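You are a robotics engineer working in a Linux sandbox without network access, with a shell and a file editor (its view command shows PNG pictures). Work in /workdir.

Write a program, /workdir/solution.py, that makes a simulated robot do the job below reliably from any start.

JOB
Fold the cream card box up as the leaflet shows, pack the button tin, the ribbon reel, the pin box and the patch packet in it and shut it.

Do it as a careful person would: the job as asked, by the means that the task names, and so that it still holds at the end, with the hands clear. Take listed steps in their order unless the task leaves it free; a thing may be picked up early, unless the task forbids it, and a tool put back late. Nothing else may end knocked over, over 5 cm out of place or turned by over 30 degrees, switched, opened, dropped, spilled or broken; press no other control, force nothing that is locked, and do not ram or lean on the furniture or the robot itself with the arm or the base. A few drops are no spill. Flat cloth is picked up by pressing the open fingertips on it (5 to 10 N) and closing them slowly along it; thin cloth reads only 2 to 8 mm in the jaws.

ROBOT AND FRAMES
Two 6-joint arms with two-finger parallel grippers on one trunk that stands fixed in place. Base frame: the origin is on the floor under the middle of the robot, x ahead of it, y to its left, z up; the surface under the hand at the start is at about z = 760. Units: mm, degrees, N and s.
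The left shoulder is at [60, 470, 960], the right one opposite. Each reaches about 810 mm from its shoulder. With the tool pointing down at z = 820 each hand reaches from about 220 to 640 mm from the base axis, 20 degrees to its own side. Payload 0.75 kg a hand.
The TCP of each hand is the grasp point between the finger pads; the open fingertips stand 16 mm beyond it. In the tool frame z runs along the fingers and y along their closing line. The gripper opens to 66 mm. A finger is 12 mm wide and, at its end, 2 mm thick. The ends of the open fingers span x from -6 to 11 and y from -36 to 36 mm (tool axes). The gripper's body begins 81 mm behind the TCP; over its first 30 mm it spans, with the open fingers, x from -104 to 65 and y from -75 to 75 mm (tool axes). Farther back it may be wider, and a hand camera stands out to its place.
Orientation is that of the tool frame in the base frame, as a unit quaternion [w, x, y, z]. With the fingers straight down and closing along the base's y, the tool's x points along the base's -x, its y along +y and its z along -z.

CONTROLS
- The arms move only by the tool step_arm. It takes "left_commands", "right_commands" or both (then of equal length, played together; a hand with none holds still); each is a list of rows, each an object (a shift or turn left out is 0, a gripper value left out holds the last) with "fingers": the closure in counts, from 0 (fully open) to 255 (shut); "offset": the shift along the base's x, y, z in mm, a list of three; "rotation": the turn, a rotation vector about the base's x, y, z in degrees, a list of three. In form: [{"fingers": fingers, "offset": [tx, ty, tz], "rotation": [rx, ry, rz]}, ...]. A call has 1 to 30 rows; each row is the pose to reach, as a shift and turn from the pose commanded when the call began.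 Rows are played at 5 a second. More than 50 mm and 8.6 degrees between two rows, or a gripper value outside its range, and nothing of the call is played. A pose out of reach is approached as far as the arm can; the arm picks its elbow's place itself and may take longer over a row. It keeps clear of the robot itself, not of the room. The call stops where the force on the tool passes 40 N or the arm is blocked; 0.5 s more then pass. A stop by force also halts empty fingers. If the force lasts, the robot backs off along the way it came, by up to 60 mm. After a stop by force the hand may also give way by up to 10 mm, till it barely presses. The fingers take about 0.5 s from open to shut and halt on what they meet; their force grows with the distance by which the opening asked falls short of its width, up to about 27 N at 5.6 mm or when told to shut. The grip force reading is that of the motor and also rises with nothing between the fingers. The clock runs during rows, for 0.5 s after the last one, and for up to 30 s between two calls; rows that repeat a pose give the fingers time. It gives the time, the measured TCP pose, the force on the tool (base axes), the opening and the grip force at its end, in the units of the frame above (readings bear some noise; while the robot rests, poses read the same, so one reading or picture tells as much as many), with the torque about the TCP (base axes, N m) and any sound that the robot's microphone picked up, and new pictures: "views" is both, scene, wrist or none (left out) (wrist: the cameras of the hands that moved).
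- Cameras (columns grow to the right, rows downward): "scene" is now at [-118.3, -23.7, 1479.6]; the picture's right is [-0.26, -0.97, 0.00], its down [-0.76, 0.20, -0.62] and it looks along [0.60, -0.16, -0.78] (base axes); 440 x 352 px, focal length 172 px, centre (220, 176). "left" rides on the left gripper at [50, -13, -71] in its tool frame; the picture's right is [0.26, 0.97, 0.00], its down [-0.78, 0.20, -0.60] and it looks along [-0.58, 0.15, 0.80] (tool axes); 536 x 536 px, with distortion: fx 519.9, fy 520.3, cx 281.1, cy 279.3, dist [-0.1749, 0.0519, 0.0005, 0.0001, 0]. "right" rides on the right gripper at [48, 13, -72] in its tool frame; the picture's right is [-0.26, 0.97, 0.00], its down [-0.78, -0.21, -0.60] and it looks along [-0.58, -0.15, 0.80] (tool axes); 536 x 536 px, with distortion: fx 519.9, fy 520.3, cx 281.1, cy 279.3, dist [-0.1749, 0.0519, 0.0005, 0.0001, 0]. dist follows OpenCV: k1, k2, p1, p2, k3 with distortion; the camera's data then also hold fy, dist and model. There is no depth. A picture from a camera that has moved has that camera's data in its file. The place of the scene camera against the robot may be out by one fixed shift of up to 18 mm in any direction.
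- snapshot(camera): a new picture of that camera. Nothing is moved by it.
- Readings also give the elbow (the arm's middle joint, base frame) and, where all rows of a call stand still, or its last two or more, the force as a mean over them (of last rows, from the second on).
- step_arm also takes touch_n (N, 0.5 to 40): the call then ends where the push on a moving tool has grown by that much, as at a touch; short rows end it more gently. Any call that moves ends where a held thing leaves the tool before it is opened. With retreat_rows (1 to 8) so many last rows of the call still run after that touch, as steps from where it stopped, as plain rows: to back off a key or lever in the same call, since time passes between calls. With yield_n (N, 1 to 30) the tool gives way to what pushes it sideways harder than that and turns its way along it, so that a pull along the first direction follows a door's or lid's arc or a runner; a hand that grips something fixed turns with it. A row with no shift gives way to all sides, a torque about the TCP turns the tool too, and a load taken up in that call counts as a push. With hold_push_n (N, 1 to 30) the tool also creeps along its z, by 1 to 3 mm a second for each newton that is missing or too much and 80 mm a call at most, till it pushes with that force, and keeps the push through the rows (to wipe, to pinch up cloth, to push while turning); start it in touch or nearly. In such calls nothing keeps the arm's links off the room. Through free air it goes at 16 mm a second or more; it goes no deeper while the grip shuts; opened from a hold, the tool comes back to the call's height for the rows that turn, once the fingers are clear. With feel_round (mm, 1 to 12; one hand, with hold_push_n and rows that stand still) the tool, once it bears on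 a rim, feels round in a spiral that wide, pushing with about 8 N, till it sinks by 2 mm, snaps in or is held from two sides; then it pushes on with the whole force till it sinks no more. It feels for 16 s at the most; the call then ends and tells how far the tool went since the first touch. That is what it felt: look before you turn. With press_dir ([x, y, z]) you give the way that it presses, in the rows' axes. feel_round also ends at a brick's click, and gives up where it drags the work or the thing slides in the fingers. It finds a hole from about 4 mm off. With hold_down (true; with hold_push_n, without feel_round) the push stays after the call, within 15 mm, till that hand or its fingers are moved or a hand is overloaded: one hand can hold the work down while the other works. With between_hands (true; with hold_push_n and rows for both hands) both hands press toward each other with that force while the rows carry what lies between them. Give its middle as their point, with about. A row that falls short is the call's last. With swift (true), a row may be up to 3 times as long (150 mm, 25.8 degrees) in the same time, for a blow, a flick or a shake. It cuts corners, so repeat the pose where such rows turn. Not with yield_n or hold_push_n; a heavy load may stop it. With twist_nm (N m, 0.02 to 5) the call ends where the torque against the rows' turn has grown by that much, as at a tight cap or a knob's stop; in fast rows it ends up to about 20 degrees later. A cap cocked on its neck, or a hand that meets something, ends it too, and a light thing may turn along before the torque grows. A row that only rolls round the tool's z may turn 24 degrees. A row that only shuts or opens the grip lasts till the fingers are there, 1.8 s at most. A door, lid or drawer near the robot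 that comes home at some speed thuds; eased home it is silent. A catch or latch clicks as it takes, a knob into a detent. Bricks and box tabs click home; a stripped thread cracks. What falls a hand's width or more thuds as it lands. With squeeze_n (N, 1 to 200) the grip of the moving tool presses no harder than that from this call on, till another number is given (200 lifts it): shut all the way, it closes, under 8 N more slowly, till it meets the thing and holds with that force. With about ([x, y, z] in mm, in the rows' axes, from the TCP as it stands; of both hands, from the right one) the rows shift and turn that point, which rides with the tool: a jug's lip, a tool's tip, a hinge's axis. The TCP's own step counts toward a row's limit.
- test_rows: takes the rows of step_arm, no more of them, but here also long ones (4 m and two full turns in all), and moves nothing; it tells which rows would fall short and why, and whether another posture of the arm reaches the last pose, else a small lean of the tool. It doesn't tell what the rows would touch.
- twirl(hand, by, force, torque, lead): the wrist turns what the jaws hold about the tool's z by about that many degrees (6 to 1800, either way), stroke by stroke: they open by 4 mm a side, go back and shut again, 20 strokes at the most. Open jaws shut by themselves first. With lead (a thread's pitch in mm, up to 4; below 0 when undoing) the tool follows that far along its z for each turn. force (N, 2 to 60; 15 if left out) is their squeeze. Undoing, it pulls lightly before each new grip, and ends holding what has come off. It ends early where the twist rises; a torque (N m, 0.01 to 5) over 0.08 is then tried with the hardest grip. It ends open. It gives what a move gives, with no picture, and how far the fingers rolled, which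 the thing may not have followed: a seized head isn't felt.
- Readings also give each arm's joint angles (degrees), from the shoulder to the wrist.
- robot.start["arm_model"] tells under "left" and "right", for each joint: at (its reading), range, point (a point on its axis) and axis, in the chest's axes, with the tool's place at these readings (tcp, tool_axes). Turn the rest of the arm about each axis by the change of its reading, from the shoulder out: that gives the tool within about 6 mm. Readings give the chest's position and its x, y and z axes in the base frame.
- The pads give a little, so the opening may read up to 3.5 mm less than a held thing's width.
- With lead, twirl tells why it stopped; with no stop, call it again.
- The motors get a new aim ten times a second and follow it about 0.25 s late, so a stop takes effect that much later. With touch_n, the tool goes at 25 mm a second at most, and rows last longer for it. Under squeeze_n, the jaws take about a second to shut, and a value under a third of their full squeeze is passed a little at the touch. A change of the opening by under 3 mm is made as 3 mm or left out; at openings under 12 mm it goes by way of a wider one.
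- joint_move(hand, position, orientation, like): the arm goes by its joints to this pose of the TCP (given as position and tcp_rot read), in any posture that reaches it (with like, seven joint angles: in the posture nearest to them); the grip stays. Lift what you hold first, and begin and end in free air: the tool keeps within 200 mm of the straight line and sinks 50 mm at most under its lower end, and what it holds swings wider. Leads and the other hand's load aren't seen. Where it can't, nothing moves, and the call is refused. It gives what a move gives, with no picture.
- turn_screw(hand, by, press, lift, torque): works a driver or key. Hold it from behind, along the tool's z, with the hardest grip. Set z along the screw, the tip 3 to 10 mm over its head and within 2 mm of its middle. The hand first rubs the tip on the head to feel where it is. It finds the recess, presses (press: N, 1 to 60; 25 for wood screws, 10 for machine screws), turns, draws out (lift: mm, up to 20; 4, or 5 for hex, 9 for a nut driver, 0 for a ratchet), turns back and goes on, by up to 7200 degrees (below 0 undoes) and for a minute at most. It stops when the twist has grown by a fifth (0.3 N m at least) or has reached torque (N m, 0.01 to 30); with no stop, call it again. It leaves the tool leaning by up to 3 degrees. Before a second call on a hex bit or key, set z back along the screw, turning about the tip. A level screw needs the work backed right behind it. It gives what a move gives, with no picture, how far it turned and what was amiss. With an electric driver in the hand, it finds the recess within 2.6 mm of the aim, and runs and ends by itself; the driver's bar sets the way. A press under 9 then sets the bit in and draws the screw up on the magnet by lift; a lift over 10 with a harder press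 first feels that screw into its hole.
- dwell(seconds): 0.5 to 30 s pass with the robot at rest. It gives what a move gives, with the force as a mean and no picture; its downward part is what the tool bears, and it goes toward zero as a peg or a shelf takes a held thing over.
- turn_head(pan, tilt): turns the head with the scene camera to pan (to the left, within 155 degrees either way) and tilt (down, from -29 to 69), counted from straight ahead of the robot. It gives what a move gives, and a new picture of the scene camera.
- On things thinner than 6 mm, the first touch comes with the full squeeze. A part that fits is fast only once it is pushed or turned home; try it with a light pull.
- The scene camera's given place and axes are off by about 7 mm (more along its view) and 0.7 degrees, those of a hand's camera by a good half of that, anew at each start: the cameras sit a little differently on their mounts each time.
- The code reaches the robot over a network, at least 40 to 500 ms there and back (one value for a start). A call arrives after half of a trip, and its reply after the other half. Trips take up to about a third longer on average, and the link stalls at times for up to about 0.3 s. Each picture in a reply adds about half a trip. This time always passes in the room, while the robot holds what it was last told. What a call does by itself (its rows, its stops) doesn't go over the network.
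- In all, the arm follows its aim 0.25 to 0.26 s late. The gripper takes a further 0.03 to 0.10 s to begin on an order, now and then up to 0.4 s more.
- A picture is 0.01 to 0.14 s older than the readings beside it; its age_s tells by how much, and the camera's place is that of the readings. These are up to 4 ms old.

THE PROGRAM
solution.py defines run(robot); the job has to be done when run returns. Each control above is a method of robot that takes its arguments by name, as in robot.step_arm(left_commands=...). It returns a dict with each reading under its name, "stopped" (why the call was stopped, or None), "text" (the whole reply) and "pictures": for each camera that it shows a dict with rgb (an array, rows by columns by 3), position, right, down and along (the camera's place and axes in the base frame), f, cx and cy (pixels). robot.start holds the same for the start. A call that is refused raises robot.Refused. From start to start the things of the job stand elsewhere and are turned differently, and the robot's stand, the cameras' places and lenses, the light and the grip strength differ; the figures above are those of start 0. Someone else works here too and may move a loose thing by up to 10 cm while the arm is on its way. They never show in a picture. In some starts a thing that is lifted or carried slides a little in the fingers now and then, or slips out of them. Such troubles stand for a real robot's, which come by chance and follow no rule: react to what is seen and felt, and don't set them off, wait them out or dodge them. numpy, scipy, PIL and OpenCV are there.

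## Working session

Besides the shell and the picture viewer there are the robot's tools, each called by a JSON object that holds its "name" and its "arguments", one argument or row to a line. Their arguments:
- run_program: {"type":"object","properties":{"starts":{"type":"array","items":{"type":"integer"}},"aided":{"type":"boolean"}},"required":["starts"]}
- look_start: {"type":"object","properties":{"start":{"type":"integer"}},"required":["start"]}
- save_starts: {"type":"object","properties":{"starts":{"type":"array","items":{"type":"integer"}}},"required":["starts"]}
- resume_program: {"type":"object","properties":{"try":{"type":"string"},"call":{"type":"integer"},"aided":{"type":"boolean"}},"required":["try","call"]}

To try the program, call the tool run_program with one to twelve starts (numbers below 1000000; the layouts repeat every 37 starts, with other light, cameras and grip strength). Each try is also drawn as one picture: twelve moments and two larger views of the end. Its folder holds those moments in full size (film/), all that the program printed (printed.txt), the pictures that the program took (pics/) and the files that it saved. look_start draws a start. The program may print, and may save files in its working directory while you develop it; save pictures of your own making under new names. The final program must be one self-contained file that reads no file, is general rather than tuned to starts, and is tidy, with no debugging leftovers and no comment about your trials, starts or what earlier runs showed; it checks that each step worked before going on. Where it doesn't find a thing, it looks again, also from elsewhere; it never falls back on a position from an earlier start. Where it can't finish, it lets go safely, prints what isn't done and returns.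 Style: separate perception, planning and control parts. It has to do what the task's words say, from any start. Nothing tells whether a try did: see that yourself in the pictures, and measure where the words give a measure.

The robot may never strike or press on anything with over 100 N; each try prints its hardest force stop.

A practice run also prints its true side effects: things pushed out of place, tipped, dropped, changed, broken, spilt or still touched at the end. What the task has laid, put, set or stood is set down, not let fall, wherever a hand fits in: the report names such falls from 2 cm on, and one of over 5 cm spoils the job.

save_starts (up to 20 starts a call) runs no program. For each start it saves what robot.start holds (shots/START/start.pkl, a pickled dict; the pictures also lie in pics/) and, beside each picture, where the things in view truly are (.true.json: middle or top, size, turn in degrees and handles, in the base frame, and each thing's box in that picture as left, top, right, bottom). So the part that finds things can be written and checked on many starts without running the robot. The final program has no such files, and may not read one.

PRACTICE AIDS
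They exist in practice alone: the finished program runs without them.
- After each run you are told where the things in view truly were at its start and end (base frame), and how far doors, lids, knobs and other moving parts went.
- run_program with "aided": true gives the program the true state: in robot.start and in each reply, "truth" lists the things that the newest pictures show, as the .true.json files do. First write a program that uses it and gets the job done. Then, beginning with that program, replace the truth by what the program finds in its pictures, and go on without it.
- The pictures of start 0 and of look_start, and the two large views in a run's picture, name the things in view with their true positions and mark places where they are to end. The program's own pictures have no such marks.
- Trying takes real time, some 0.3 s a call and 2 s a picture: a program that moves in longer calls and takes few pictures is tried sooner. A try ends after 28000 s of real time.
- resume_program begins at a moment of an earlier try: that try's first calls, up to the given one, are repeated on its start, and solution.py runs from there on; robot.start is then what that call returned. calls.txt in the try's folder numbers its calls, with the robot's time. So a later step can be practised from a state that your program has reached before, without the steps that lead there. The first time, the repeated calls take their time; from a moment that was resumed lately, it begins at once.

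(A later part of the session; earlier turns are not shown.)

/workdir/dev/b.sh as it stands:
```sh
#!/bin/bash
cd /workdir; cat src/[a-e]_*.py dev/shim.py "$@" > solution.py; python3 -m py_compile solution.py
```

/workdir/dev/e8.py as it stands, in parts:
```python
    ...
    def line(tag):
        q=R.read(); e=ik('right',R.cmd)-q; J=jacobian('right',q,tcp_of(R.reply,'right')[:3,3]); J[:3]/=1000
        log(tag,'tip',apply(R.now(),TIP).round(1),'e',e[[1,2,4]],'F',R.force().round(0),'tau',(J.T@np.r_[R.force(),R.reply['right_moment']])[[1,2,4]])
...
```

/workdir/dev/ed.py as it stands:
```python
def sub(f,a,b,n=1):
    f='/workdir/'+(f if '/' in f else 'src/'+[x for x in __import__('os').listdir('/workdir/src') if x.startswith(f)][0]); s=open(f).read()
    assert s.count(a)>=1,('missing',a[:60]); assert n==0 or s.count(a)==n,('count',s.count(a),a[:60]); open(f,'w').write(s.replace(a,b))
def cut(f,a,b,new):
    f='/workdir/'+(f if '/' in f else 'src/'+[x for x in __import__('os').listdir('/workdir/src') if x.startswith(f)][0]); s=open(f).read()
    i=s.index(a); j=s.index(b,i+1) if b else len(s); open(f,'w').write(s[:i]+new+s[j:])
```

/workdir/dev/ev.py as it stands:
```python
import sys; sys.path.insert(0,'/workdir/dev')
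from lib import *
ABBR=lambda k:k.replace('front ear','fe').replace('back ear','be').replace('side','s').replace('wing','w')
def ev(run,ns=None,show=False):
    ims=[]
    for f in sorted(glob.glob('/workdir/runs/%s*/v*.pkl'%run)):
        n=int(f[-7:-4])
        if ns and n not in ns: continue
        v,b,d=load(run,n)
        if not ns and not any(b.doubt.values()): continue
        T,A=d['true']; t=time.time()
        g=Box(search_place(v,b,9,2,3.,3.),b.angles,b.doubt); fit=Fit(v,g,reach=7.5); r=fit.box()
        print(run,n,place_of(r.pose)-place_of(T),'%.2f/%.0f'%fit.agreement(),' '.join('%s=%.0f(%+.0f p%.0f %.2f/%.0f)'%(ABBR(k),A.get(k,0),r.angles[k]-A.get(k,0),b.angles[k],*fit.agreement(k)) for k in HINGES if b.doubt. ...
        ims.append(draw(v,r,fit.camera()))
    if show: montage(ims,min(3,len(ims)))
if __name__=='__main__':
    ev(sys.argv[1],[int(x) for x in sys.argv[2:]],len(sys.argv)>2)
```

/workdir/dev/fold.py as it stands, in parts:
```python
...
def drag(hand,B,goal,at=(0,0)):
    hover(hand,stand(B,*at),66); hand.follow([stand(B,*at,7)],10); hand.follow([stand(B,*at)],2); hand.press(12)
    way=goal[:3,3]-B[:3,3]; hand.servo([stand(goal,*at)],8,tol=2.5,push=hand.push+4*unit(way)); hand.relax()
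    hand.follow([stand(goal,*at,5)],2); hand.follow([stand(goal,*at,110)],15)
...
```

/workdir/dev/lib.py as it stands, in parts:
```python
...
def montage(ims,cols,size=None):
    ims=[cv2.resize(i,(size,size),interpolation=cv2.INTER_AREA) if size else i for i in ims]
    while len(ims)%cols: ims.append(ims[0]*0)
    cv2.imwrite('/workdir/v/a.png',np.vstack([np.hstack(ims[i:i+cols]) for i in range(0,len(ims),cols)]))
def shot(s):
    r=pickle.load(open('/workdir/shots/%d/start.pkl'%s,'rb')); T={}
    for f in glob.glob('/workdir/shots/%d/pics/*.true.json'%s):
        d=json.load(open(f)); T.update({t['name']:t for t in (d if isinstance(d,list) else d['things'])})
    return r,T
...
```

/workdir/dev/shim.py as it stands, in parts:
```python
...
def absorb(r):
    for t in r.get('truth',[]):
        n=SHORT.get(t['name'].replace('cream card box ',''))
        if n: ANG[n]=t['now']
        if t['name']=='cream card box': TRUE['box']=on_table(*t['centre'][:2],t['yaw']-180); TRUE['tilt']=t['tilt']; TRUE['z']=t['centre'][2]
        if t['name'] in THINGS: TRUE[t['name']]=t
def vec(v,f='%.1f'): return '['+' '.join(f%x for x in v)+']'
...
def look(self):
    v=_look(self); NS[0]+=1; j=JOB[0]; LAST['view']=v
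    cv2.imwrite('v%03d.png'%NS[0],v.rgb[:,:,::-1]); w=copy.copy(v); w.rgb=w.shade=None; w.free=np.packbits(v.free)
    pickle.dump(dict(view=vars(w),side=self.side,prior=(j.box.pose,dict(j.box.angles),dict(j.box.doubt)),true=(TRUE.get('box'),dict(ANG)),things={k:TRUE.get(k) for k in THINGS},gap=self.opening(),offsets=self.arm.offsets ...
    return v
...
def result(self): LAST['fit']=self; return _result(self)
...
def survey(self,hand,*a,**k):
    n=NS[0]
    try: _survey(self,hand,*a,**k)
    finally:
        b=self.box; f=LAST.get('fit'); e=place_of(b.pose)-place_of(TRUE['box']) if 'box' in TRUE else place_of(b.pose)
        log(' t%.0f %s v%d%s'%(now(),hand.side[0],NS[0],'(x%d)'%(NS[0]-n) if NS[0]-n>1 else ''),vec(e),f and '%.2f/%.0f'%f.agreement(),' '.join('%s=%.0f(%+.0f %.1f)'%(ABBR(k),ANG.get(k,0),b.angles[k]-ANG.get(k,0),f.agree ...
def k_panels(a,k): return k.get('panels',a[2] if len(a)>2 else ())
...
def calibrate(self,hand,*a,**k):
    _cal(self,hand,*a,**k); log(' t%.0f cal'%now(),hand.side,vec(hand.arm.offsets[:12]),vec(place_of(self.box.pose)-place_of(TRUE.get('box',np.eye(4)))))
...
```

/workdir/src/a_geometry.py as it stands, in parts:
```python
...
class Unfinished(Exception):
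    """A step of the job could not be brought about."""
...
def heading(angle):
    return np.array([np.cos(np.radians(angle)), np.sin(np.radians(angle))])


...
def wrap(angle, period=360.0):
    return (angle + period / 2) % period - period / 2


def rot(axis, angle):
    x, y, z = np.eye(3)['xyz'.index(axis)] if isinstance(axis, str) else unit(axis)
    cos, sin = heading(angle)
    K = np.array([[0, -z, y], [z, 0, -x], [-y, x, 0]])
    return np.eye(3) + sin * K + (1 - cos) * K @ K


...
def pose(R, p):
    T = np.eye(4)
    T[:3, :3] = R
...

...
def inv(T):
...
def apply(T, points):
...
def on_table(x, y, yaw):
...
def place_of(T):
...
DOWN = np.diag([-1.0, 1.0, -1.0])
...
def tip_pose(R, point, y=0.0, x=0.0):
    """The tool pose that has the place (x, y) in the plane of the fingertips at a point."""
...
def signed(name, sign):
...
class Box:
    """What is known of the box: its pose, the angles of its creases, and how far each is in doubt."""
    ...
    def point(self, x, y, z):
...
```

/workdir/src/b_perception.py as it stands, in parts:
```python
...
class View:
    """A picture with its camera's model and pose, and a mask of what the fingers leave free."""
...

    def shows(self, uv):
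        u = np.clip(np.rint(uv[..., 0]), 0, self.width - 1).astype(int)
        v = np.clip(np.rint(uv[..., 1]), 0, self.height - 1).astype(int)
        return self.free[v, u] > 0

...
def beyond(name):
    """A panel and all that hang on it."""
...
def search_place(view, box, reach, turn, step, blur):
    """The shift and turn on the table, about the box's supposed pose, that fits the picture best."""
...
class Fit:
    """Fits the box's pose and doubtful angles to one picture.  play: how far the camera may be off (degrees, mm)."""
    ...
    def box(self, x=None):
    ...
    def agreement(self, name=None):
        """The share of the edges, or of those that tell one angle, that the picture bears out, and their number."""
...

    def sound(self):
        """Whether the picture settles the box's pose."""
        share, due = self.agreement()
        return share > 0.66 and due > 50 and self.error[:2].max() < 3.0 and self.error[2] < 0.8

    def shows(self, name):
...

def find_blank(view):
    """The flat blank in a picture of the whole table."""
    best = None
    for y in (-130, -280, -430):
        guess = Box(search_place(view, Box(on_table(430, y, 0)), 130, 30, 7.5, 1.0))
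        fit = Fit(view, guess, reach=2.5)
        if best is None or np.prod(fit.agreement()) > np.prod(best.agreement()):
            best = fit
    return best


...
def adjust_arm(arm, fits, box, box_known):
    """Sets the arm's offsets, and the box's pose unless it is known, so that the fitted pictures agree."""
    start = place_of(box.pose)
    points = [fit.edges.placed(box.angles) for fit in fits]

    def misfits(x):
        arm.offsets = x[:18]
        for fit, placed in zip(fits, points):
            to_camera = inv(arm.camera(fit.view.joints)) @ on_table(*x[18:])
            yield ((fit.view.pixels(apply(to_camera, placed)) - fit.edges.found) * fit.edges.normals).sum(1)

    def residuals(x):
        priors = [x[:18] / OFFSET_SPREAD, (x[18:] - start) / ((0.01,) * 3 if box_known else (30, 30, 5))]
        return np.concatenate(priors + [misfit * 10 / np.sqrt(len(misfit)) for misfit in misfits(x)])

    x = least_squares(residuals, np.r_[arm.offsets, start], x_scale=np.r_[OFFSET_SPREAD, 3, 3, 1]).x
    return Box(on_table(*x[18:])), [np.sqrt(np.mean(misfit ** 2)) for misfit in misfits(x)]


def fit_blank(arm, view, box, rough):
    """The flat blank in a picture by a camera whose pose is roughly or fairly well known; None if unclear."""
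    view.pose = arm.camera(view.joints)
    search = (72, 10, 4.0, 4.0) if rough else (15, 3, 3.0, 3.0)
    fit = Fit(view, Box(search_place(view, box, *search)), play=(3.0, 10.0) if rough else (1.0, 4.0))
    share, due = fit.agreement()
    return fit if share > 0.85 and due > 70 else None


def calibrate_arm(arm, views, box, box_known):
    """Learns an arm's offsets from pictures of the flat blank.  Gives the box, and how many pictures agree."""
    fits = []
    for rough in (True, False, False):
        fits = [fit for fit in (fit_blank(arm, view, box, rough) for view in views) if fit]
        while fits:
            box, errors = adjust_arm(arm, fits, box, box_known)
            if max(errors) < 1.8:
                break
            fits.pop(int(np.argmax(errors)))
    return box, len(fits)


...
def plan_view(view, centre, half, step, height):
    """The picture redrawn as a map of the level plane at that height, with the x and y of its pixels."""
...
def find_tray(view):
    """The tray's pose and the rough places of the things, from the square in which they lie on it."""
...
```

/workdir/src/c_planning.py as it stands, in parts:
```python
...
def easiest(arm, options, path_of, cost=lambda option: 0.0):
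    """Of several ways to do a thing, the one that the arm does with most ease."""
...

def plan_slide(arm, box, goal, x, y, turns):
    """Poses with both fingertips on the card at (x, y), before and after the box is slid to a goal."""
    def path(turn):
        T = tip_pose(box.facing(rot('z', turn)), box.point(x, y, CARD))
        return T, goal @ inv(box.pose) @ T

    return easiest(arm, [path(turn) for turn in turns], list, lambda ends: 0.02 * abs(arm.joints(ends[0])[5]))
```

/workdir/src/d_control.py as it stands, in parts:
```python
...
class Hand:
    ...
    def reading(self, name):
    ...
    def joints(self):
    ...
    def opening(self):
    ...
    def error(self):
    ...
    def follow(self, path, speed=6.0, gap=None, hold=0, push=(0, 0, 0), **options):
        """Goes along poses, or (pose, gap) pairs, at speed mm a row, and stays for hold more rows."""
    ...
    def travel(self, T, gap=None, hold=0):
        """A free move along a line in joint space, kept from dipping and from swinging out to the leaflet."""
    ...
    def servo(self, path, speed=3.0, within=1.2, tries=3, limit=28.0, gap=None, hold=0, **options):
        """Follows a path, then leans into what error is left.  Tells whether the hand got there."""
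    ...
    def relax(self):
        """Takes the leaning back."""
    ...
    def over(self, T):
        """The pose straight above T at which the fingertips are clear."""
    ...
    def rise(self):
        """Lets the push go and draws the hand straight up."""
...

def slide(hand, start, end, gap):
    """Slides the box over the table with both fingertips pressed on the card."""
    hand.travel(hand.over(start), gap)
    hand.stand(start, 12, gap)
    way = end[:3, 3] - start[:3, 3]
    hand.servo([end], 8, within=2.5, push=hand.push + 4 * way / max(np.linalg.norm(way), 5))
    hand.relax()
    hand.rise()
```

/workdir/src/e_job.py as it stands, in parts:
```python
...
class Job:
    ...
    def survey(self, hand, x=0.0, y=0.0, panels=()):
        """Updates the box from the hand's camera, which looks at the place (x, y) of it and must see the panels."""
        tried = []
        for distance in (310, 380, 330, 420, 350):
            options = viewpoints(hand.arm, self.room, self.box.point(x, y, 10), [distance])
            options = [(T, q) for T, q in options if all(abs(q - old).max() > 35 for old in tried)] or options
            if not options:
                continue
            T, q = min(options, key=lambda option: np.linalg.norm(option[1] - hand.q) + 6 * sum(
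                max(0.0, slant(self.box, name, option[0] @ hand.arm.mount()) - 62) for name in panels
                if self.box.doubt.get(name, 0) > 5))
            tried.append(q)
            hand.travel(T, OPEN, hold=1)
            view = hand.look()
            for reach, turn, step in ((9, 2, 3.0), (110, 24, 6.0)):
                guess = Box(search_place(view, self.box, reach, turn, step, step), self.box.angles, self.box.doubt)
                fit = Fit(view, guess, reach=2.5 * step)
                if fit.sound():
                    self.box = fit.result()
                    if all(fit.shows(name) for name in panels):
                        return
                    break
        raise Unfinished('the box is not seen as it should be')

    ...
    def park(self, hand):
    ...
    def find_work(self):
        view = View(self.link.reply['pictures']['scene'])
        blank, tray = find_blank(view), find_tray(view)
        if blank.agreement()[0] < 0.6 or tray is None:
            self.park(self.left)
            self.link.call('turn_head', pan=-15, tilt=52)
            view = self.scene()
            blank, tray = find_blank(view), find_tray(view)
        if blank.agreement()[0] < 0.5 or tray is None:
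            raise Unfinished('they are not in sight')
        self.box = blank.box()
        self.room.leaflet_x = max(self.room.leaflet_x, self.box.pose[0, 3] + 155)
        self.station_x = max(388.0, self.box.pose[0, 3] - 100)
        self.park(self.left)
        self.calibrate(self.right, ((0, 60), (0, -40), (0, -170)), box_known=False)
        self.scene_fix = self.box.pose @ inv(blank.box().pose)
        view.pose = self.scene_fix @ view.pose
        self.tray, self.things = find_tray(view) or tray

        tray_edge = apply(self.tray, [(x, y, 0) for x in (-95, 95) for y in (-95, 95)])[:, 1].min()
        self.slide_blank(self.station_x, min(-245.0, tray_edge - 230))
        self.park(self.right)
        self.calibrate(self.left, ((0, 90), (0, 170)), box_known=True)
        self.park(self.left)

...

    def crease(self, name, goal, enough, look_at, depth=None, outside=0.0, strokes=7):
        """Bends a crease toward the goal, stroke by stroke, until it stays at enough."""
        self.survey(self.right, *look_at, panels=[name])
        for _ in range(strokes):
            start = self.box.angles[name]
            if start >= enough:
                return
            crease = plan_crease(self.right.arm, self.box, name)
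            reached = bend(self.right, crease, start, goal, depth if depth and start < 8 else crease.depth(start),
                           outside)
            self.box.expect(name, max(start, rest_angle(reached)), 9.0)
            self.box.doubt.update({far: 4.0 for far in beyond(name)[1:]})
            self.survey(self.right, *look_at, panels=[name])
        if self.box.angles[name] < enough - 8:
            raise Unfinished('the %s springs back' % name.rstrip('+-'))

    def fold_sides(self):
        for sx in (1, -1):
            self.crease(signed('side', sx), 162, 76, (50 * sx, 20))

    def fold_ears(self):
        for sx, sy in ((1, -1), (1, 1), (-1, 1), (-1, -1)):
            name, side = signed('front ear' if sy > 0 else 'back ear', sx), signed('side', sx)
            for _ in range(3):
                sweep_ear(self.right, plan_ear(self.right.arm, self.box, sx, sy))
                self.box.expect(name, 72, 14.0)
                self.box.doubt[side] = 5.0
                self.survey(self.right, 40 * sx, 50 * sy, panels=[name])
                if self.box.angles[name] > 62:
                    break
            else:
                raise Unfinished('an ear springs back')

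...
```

View /workdir/v/a.png

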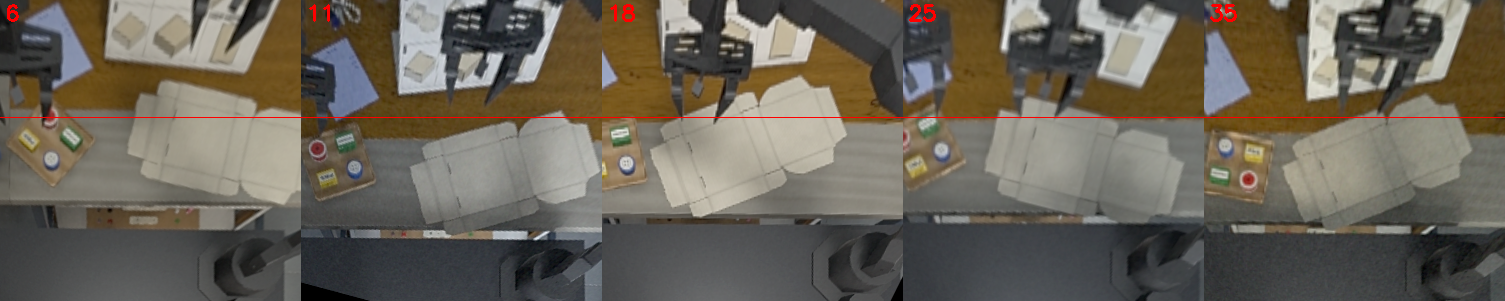

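```bash
cd /workdir; cat dev/lid.py | cut -c1-260; python3 dev/ev.py 061_start12 34 35 36 37 38 39| cut -c1-170
```

```text
def fresh(robot,old):
    h=Hand(robot,old.name); h.cal=old.cal; h.calibrated=True; h.gap=h.opening(); return h
def grip_side(B,sx,y,z,lean=0.,turn=90):
    """Jaws across a side wall; the hand leans toward the front by lean."""
    return tip_pose(B[:3,:3]@rot('x',-lean)@rot('z',turn)@DOWN,apply(B,[sx*96.8,y,z]))
def shift_box(hand,B,goal,sx=1,y=0,turn=90):
    T=grip_side(B,sx,y,34,0,turn); hover(hand,T,30,60); hand.follow([T],8); hand.follow([],gap=0,hold=5,squeeze_n=25)
    G=goal@inv(B)@T; up=pose(None,[0,0,3]); hand.follow([up@T,up@G],8); hand.servo([G],2); hand.relax()
    hand.follow([],gap=30,hold=3); hand.follow([pose(None,[0,0,80])@G],15)
def flap_grip(B,b1,b2,f,turn=0,depth=13):
    F=B@frames(dict(back=b1,lid=b2,flap=f))['flap']
    return tip_pose(F[:3,:3]@rot('x',90)@rot('z',turn)@DOWN,apply(F,[0,-358.6+depth,1.5]))
def lid_push(B,b1,b2,direction,s=150,x=0,out=0.):
    F=B@frames(dict(back=b1,lid=b2))['lid']
    return tip_pose(B[:3,:3]@rot('x',90-direction)@DOWN,apply(F,[x,-142.7-s,-out]))
def lid_span(B,b1,b2,s0=14,gap=66,lift=0.,out=0.):
    """Both fingertips on the lid's outer face, one by its crease."""
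    F=B@frames(dict(back=b1,lid=b2))['lid']
    return tip_pose(F[:3,:3]@rot('x',180+lift)@rot('z',180)@DOWN,apply(F,[0,-142.7-s0,-out]),-gap/2)
def duet(a,path_a,b,path_b,push_a=(0,0,0),push_b=(0,0,0),**opt):
    """One row for each pair of poses."""
    rows={}; last={}
    for h,path,push in ((a,path_a,push_a),(b,path_b,push_b)):
        h.push=np.array(push,float); Ts=[h.order(h.joints(T),h.push) for T in path]; last[h]=Ts[-1]
        rows[h.name+'_commands']=[dict(offset=[float(v) for v in T[:3,3]-h.cmd[:3,3]],rotation=[float(v) for v in rotvec(T[:3,:3]@h.cmd[:3,:3].T)],fingers=counts(h.gap)) for T in Ts]
    r=a.robot.step_arm(**rows,**opt)
    for h in (a,b): h.reply=r; h.cmd=last[h]
    trace(a)
    if r['stopped']: log('STOP duet',r['stopped'][:80])
def wing_point(B,b1,b2,sx,angle,s,w,out=0.):
    n='wing+' if sx>0 else 'wing-'
    return apply(B@frames({'back':b1,'lid':b2,n:angle})[n],[sx*(91.5+w),-142.7-s,1.5-out])
def wing_grip(B,b1,b2,pitch,angle=94): return tip_pose(B[:3,:3]@rot('x',pitch-90)@rot('z',-90)@DOWN,wing_point(B,b1,b2,-1,angle,132,17))
def wing_push(B,b1,b2,angle,lean=29,out=0.): return tip_pose(B[:3,:3]@rot("y",lean)@DOWN,wing_point(B,b1,b2,1,angle,115,40,5+out))
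def across(B,x,rear,front,turn=0,lean=0.):
    """Pose and gap with the fingertips at two points (y, z) of the box's cross section."""
    d=np.subtract(front,rear); mid=np.add(front,rear)/2
    return tip_pose(B[:3,:3]@rot('x',np.degrees(np.arctan2(d[1],d[0])))@rot('y',lean)@rot('z',turn)@DOWN,apply(B,[x,*mid])),float(np.linalg.norm(d))
def section(name,y,out=0.,**ang): return apply(frames(ang)[name],[0,y,-out])[1:]
def back_hold(B,b1,e,out=0.):
    a=dict(back=b1,lid=180-e-b1); rear=section('back',-130,out,**a); 
    return across(B,20,rear,section('lid',-142.7-50,out,**a))
def flap_push(B,e,f,turn,lean,out=0.,tilt=48,gap=30):
    P=section('flap',-316-25,out,back=89,lid=91-e,flap=f)
    return across(B,-35,P+gap*heading(180-tilt),P,turn,lean)
def corner_span(B,sx,inner,outer,z,flip):
    """Fingertips at two points (outward, forward) from a back ear's crease."""
    P,Q=[np.array([sx*(96.5+u),v-88.4,z]) for u,v in (inner,outer)]; d=Q-P
    return tip_pose(B[:3,:3]@rot('z',np.degrees(np.arctan2(d[1],d[0]))+(90 if flip else -90))@DOWN,apply(B,(P+Q)/2)),min(66.,float(np.linalg.norm(d)))
def set_ear(hand,B,sx):
    way=[((-27,-30),(27,8)),((-33,-8),(24,20)),((-32,10),(14,27)),((-25,23),(4,31)),((-16,30),(1.5,33)),((-10,32),(1.5,33))]
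    path=lambda flip,z=28:[corner_span(B,sx,*w,z,flip) for w in way]
    flip=min((False,True),key=lambda f:max(abs(hand.joints(T)[5]) for T,_ in path(f))); P=path(flip)
    hand.travel(path(flip,110)[0][0],66); hand.follow(P[:1],10); note(hand,'down')
    hand.follow(P[1:4],5,squeeze_n=25); note(hand,'swept',('right',)); hand.follow(P[4:],3,hold=3); note(hand,'pinched',('right',))
    hand.follow(P[3::-1][:3],6); hand.follow([path(flip,110)[1]],12); note(hand,'up',('right',))
def behind(B,b1,b2,out=0.,x=0):
    lam=b1+b2; phi=np.interp(lam,[25,120,180],[40,50,80])
    return lid_push(B,b1,b2,phi,153,x,out+2+20*np.tan(np.radians(max(0,phi+23-lam))))
061_start12 34 [ 5.1 -3.  -0.3] 0.76/246 s+=85(-0 p89 0.65/105) fe+=-14(+11 p-1 0.19/27) be+=-14(+13 p-1 0.50/10) 0.3s
061_start12 35 [ 3.1 -3.1 -0.6] 0.67/190 fe+=-14(+11 p-3 0.00/0) be+=-14(+13 p-1 1.00/1) 0.2s
061_start12 36 [ 3.1 -4.  -0.3] 0.66/230 fe+=-14(+11 p-3 0.22/27) be+=-14(+13 p-1 0.00/0) 0.2s
061_start12 37 [ 6.  -2.2 -0.2] 0.72/178 be+=-14(+13 p-1 0.00/0) 0.2s
061_start12 38 [ 6.8 -3.1 -0.5] 0.66/312 be+=-14(+14 p-1 0.41/27) 0.2s
061_start12 39 [ 3.6 -0.1 -0.6] 0.63/200 be+=-14(+14 p0 0.47/15) 0.2s
```

View /workdir/v/a.png

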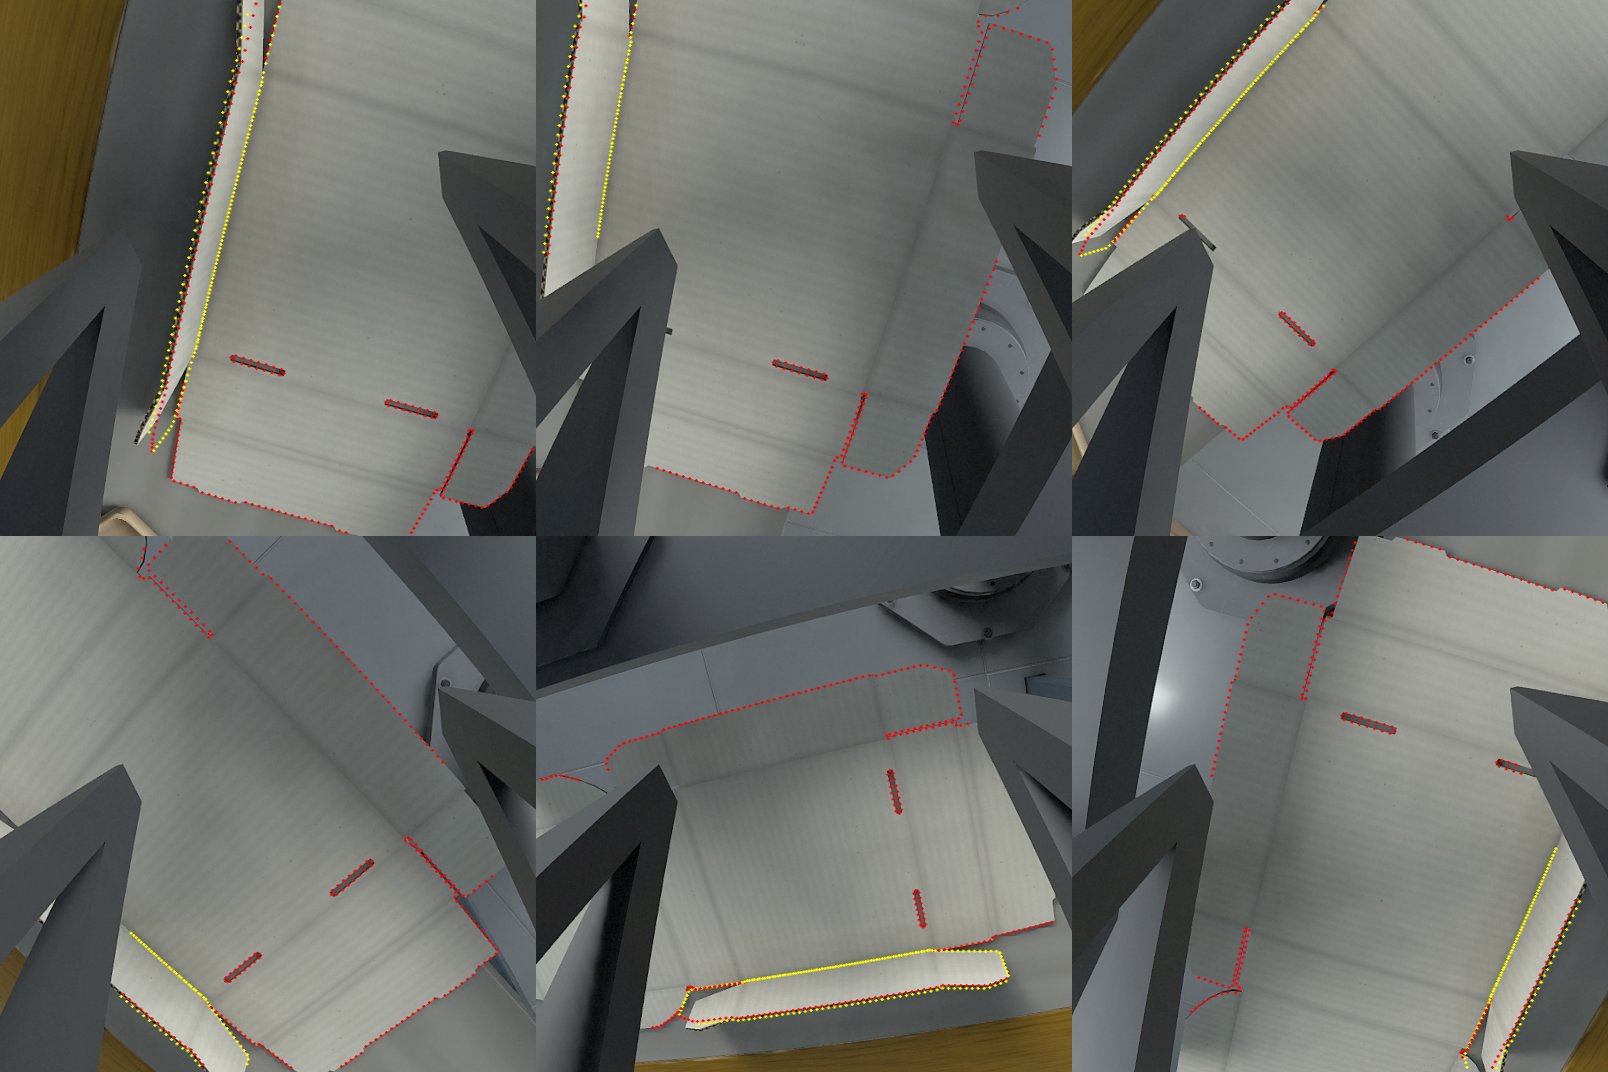

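```bash
cd /workdir; cat > dev/p1.py <<'E'
from ed import *
cut('c','def plan_slide',None,'''def plan_shift(arm, box, places):
    """Poses with the jaws across a side wall: where it stands, and with the box brought to each of the places."""
    def path(option):
        sx, y, turn = option
        R = rot('z', turn) @ DOWN
        lean = 32 * heading(box.angles[signed('side', sx)])[0]
        return ([box.pose @ tip_pose(R, (sx * (96.5 + lean), y, 33))]
                + [on_table(*place) @ tip_pose(R, (sx * 96.5, y, 35)) for place in places])

    options = [(sx, y, turn) for sx in (-1, 1) if box.angles[signed('side', sx)] > 60
               for y in (0, -20, 20) for turn in (90, -90)]
    return path(easiest(arm, options, path, lambda option: 0.05 * abs(option[1])
                        + 0.02 * abs(arm.joints(path(option)[0])[5])))
''')
cut('d','def slide(',None,'''def drag(hand, path):
    """Takes the box by a wall and draws it over the table.  Tells whether the jaws held the card."""
    hand.travel(hand.over(path[0]), 34.0)
    hand.follow(path[:1], 9)
    hand.follow([], gap=0, hold=6, squeeze_n=25)
    held = hand.reading('grasp_force') > 10 and hand.opening() < 8
    if held:
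        hand.servo(path[1:], 7, within=2.0, tries=2)
        hand.relax()
    hand.follow([], gap=34.0, hold=3)
    hand.rise()
    return held
''')
cut('b',"    def sound(self):","    def shows(self",'''    def merit(self):
        share, due = self.agreement()
        return (share - 0.35) * due

    def sound(self):
        """Whether the picture settles the box's pose."""
        share, due = self.agreement()
        return share > 0.56 and due > 50 and self.error[:2].max() < 3.0 and self.error[2] < 0.8

''')
sub('b',"def find_blank(view):",'''def find_box(view, box):
    """The box near where it was, or farther off if that fits the picture clearly better."""
    def fit_within(reach, turn, step):
        guess = Box(search_place(view, box, reach, turn, step, step), box.angles, box.doubt)
        return Fit(view, guess, reach=2.5 * step)

    fit = fit_within(9, 2, 3.0)
    for search in ((36, 9, 4.0), (114, 24, 6.0)):
        if fit.agreement()[0] < 0.78 or not fit.sound():
            wide = fit_within(*search)
            fit = wide if wide.merit() > 1.1 * fit.merit() + 3 else fit
    return fit


def find_blank(view):''')
sub('b',"np.prod(fit.agreement()) > np.prod(best.agreement())","fit.merit() > best.merit()")
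sub('b',"fit = Fit(view, Box(search_place(view, box, *search)), play","fit = Fit(view, Box(search_place(view, box, *search), box.angles), play")
sub('b',"share > 0.85 and due > 70","share > (0.7 if any(box.angles.values()) else 0.85) and due > 70")
sub('b',"return Box(on_table(*x[18:])), [","return Box(on_table(*x[18:]), box.angles, box.doubt), [")
sub('b',"The flat blank in a picture by","The blank in a picture by")
sub('b',"from pictures of the flat blank.  Gives","from pictures of the blank.  Gives")
sub('e',"from pictures of the flat blank","from pictures of the blank")
cut('e',"            view = hand.look()\n            for reach","        raise Unfinished('the box is not seen","""            fit = find_box(hand.look(), self.box)
            if fit.sound():
                unseen = [name for name in doubtful if not fit.shows(name)]
                self.box = fit.result()
                self.box.doubt.update(dict.fromkeys(unseen, 9.0))
                if not unseen:
                    return
""")
sub('e',"""        tried = []
""","""        tried, doubtful = [], [name for name in panels if self.box.doubt.get(name, 0) > 5]
""")
sub('e',""" for name in panels
                if self.box.doubt.get(name, 0) > 5))""",""" for name in doubtful))""")
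cut('e',"\n        tray_edge = apply(self.tray","    def crease(self",'''
    def tray_edge(self):
        return apply(self.tray, [(x, y, 0) for x in (-95, 95) for y in (-95, 95)])[:, 1].min()

    def shift_box(self, x, y, yaw=0.0):
        """Brings the box to a place, by a way that keeps off the leaflet and the tray."""
        for _ in range(4):
            here = place_of(self.box.pose)
            if np.hypot(*(here[:2] - (x, y))) < 9 and abs(here[2] - yaw) < 2.5:
                return
            corner = (min(x, here[0]), min(y, here[1]), yaw)
            if drag(self.right, plan_shift(self.right.arm, self.box, [corner, (x, y, yaw)])):
                self.box.pose = on_table(x, y, yaw)
            self.survey(self.right)
        raise Unfinished('the box does not go where it is drawn')

''')
sub('e',"        self.survey(self.right, *look_at, panels=[name])\n        for _ in range(strokes)","        self.survey(self.right, *look_at)\n        for _ in range(strokes)")
sub('e',"""            self.box.doubt.update({far: 4.0 for far in beyond(name)[1:]})
""","""            for far in beyond(name)[1:]:
                self.box.doubt[far] = 6.0 if 'ear' in far and reached > 125 else 4.0
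""")
cut('e',"        for sx in (1, -1):\n            self.crease(signed('side'","    def fold_ears","""        self.crease('side-', 162, 76, (-50, 20))
        self.shift_box(self.station_x, min(-245.0, self.tray_edge() - 230))
        self.survey(self.right, 0, 60)
        self.park(self.right)
        self.calibrate(self.left, ((0, 90), (0, 170)), box_known=True)
        self.park(self.left)
        self.crease('side+', 162, 76, (50, 20))

""")
sub('dev/shim.py',"vec(e),f and","vec(place_of(b.pose),'%.0f'),vec(e,'%.0f'),f and")
E
cd dev; python3 p1.py; cd ..; dev/b.sh; cat > dev/t1.py <<'E'
import sys; sys.path.insert(0,'/workdir/dev')
from lib import *
ims=[]
for s in range(37):
    r,T=shot(s); t=T['cream card box']; c=t.get('centre',t.get('middle'))
    v=View(r['pictures']['scene']); v.pose=on_table(c[0],c[1],wrap(t['yaw']-180))@inv(find_blank(v).box().pose)@v.pose
    im,_,x,y=plan_view(v,(420,-250),450,3.,760); im=(255*(im[::-1,::-1,::-1]/255.)**.7).astype(np.uint8).copy()
    xs=max(388,c[0]-100); k=int(150-(xs-96-420)/3)
    cv2.line(im,(0,k),(300,k),(0,0,255)); im=im[70:245].copy(); cv2.putText(im,str(s),(5,170),0,.6,(0,0,255),2); ims.append(im)
montage(ims,6)
E
python3 dev/t1.py
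```

```text
(no output)
```

View /workdir/v/a.png

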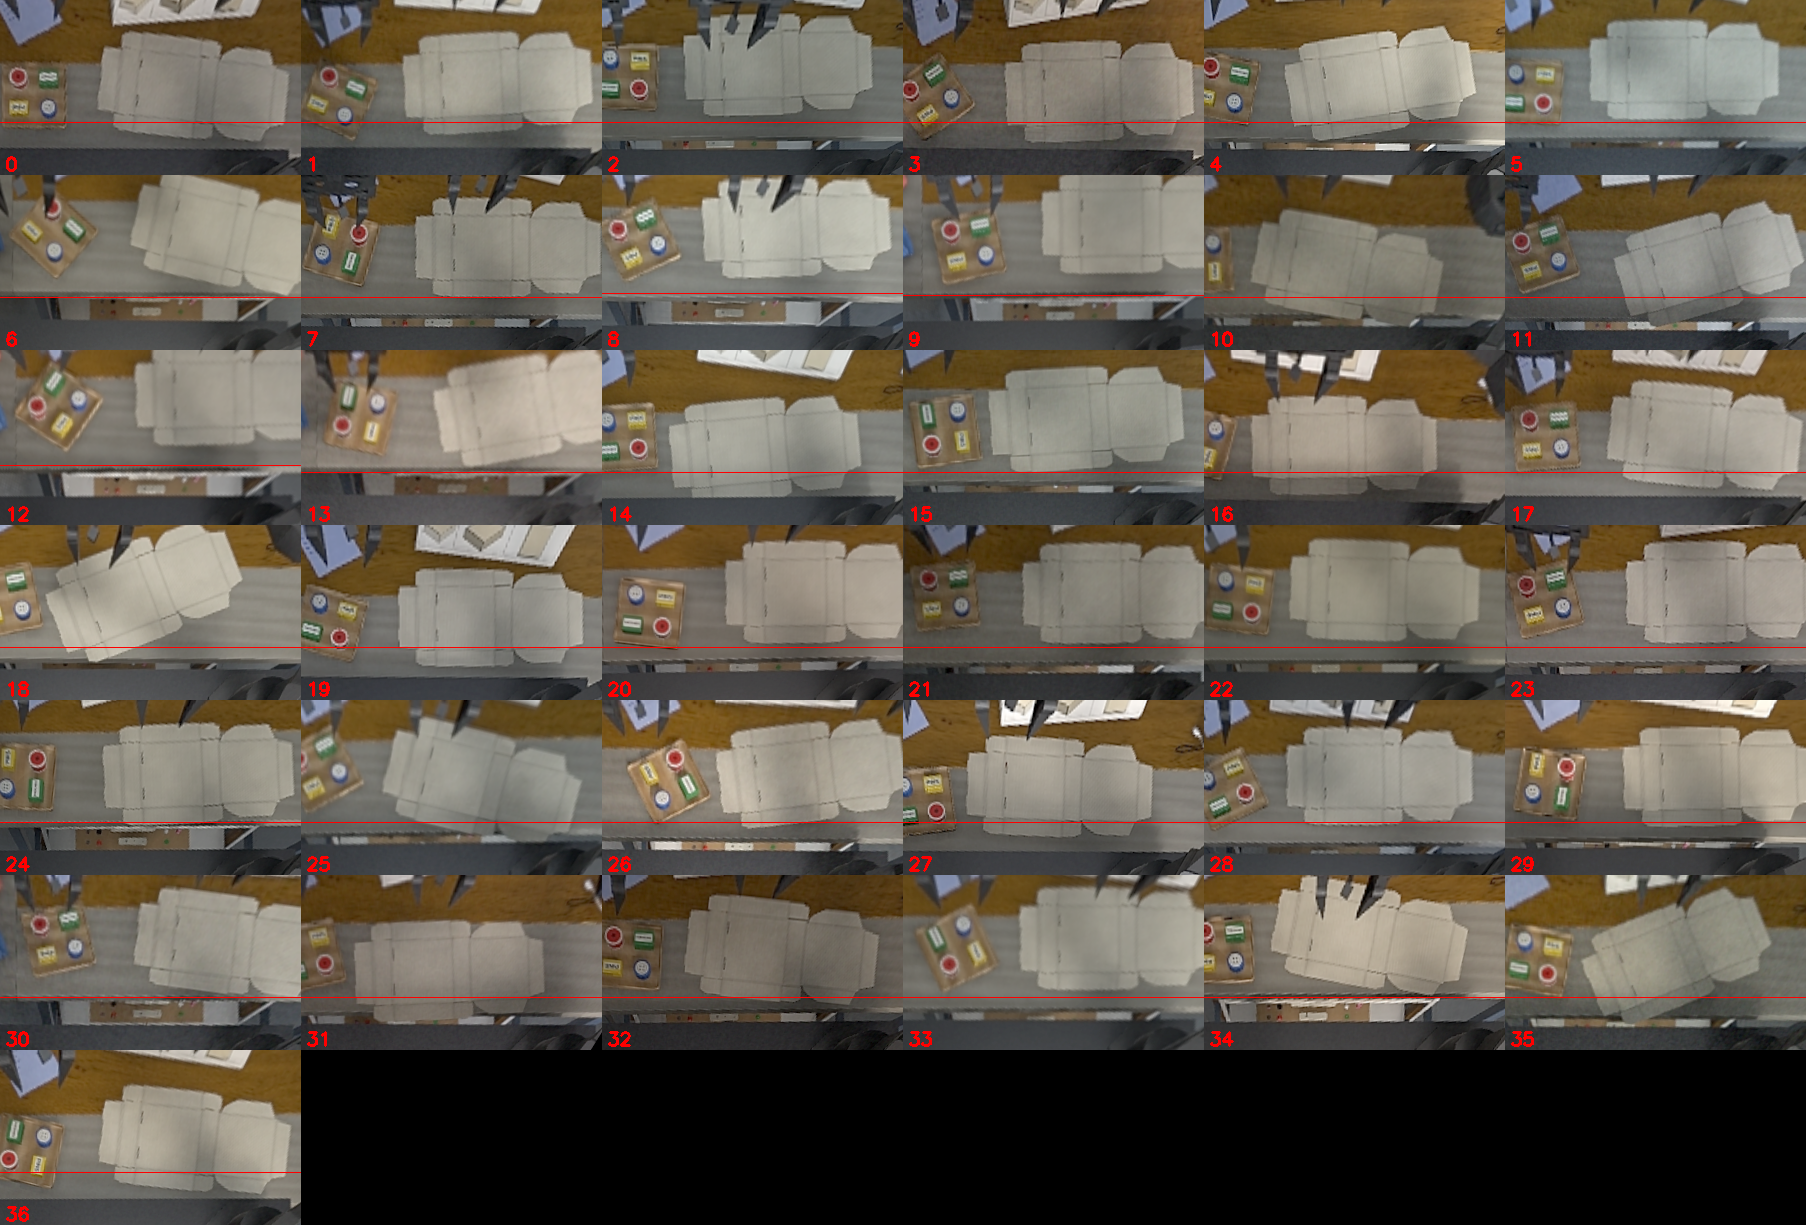

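```bash
cd /workdir; cat > dev/p1.py <<'E'
from ed import *
sub('e',"        self.station_x = max(388.0, self.box.pose[0, 3] - 100)\n","")
sub('e',"""        self.tray, self.things = find_tray(view) or tray
""","""        self.tray, self.things = find_tray(view) or tray

        # The table reaches at least as near as what lies on it, and the box's floor has to stay on the table.
        nearest = min(self.tray_corners()[:, 0].min(), self.box.point(-147, 146, 0)[0], self.box.point(-147, -146, 0)[0])
        self.station_x = float(np.clip(nearest + 110, 388, 410))
""")
cut('e',"    def tray_edge(self)","    def shift_box","""    def tray_corners(self):
        return apply(self.tray, [(x, y, 0) for x in (-95, 95) for y in (-95, 95)])

""")
sub('e',"self.tray_edge() - 230","self.tray_corners()[:, 1].min() - 230")
E
cd dev; python3 p1.py; cd ..; dev/b.sh
```

```text
(no output)
```

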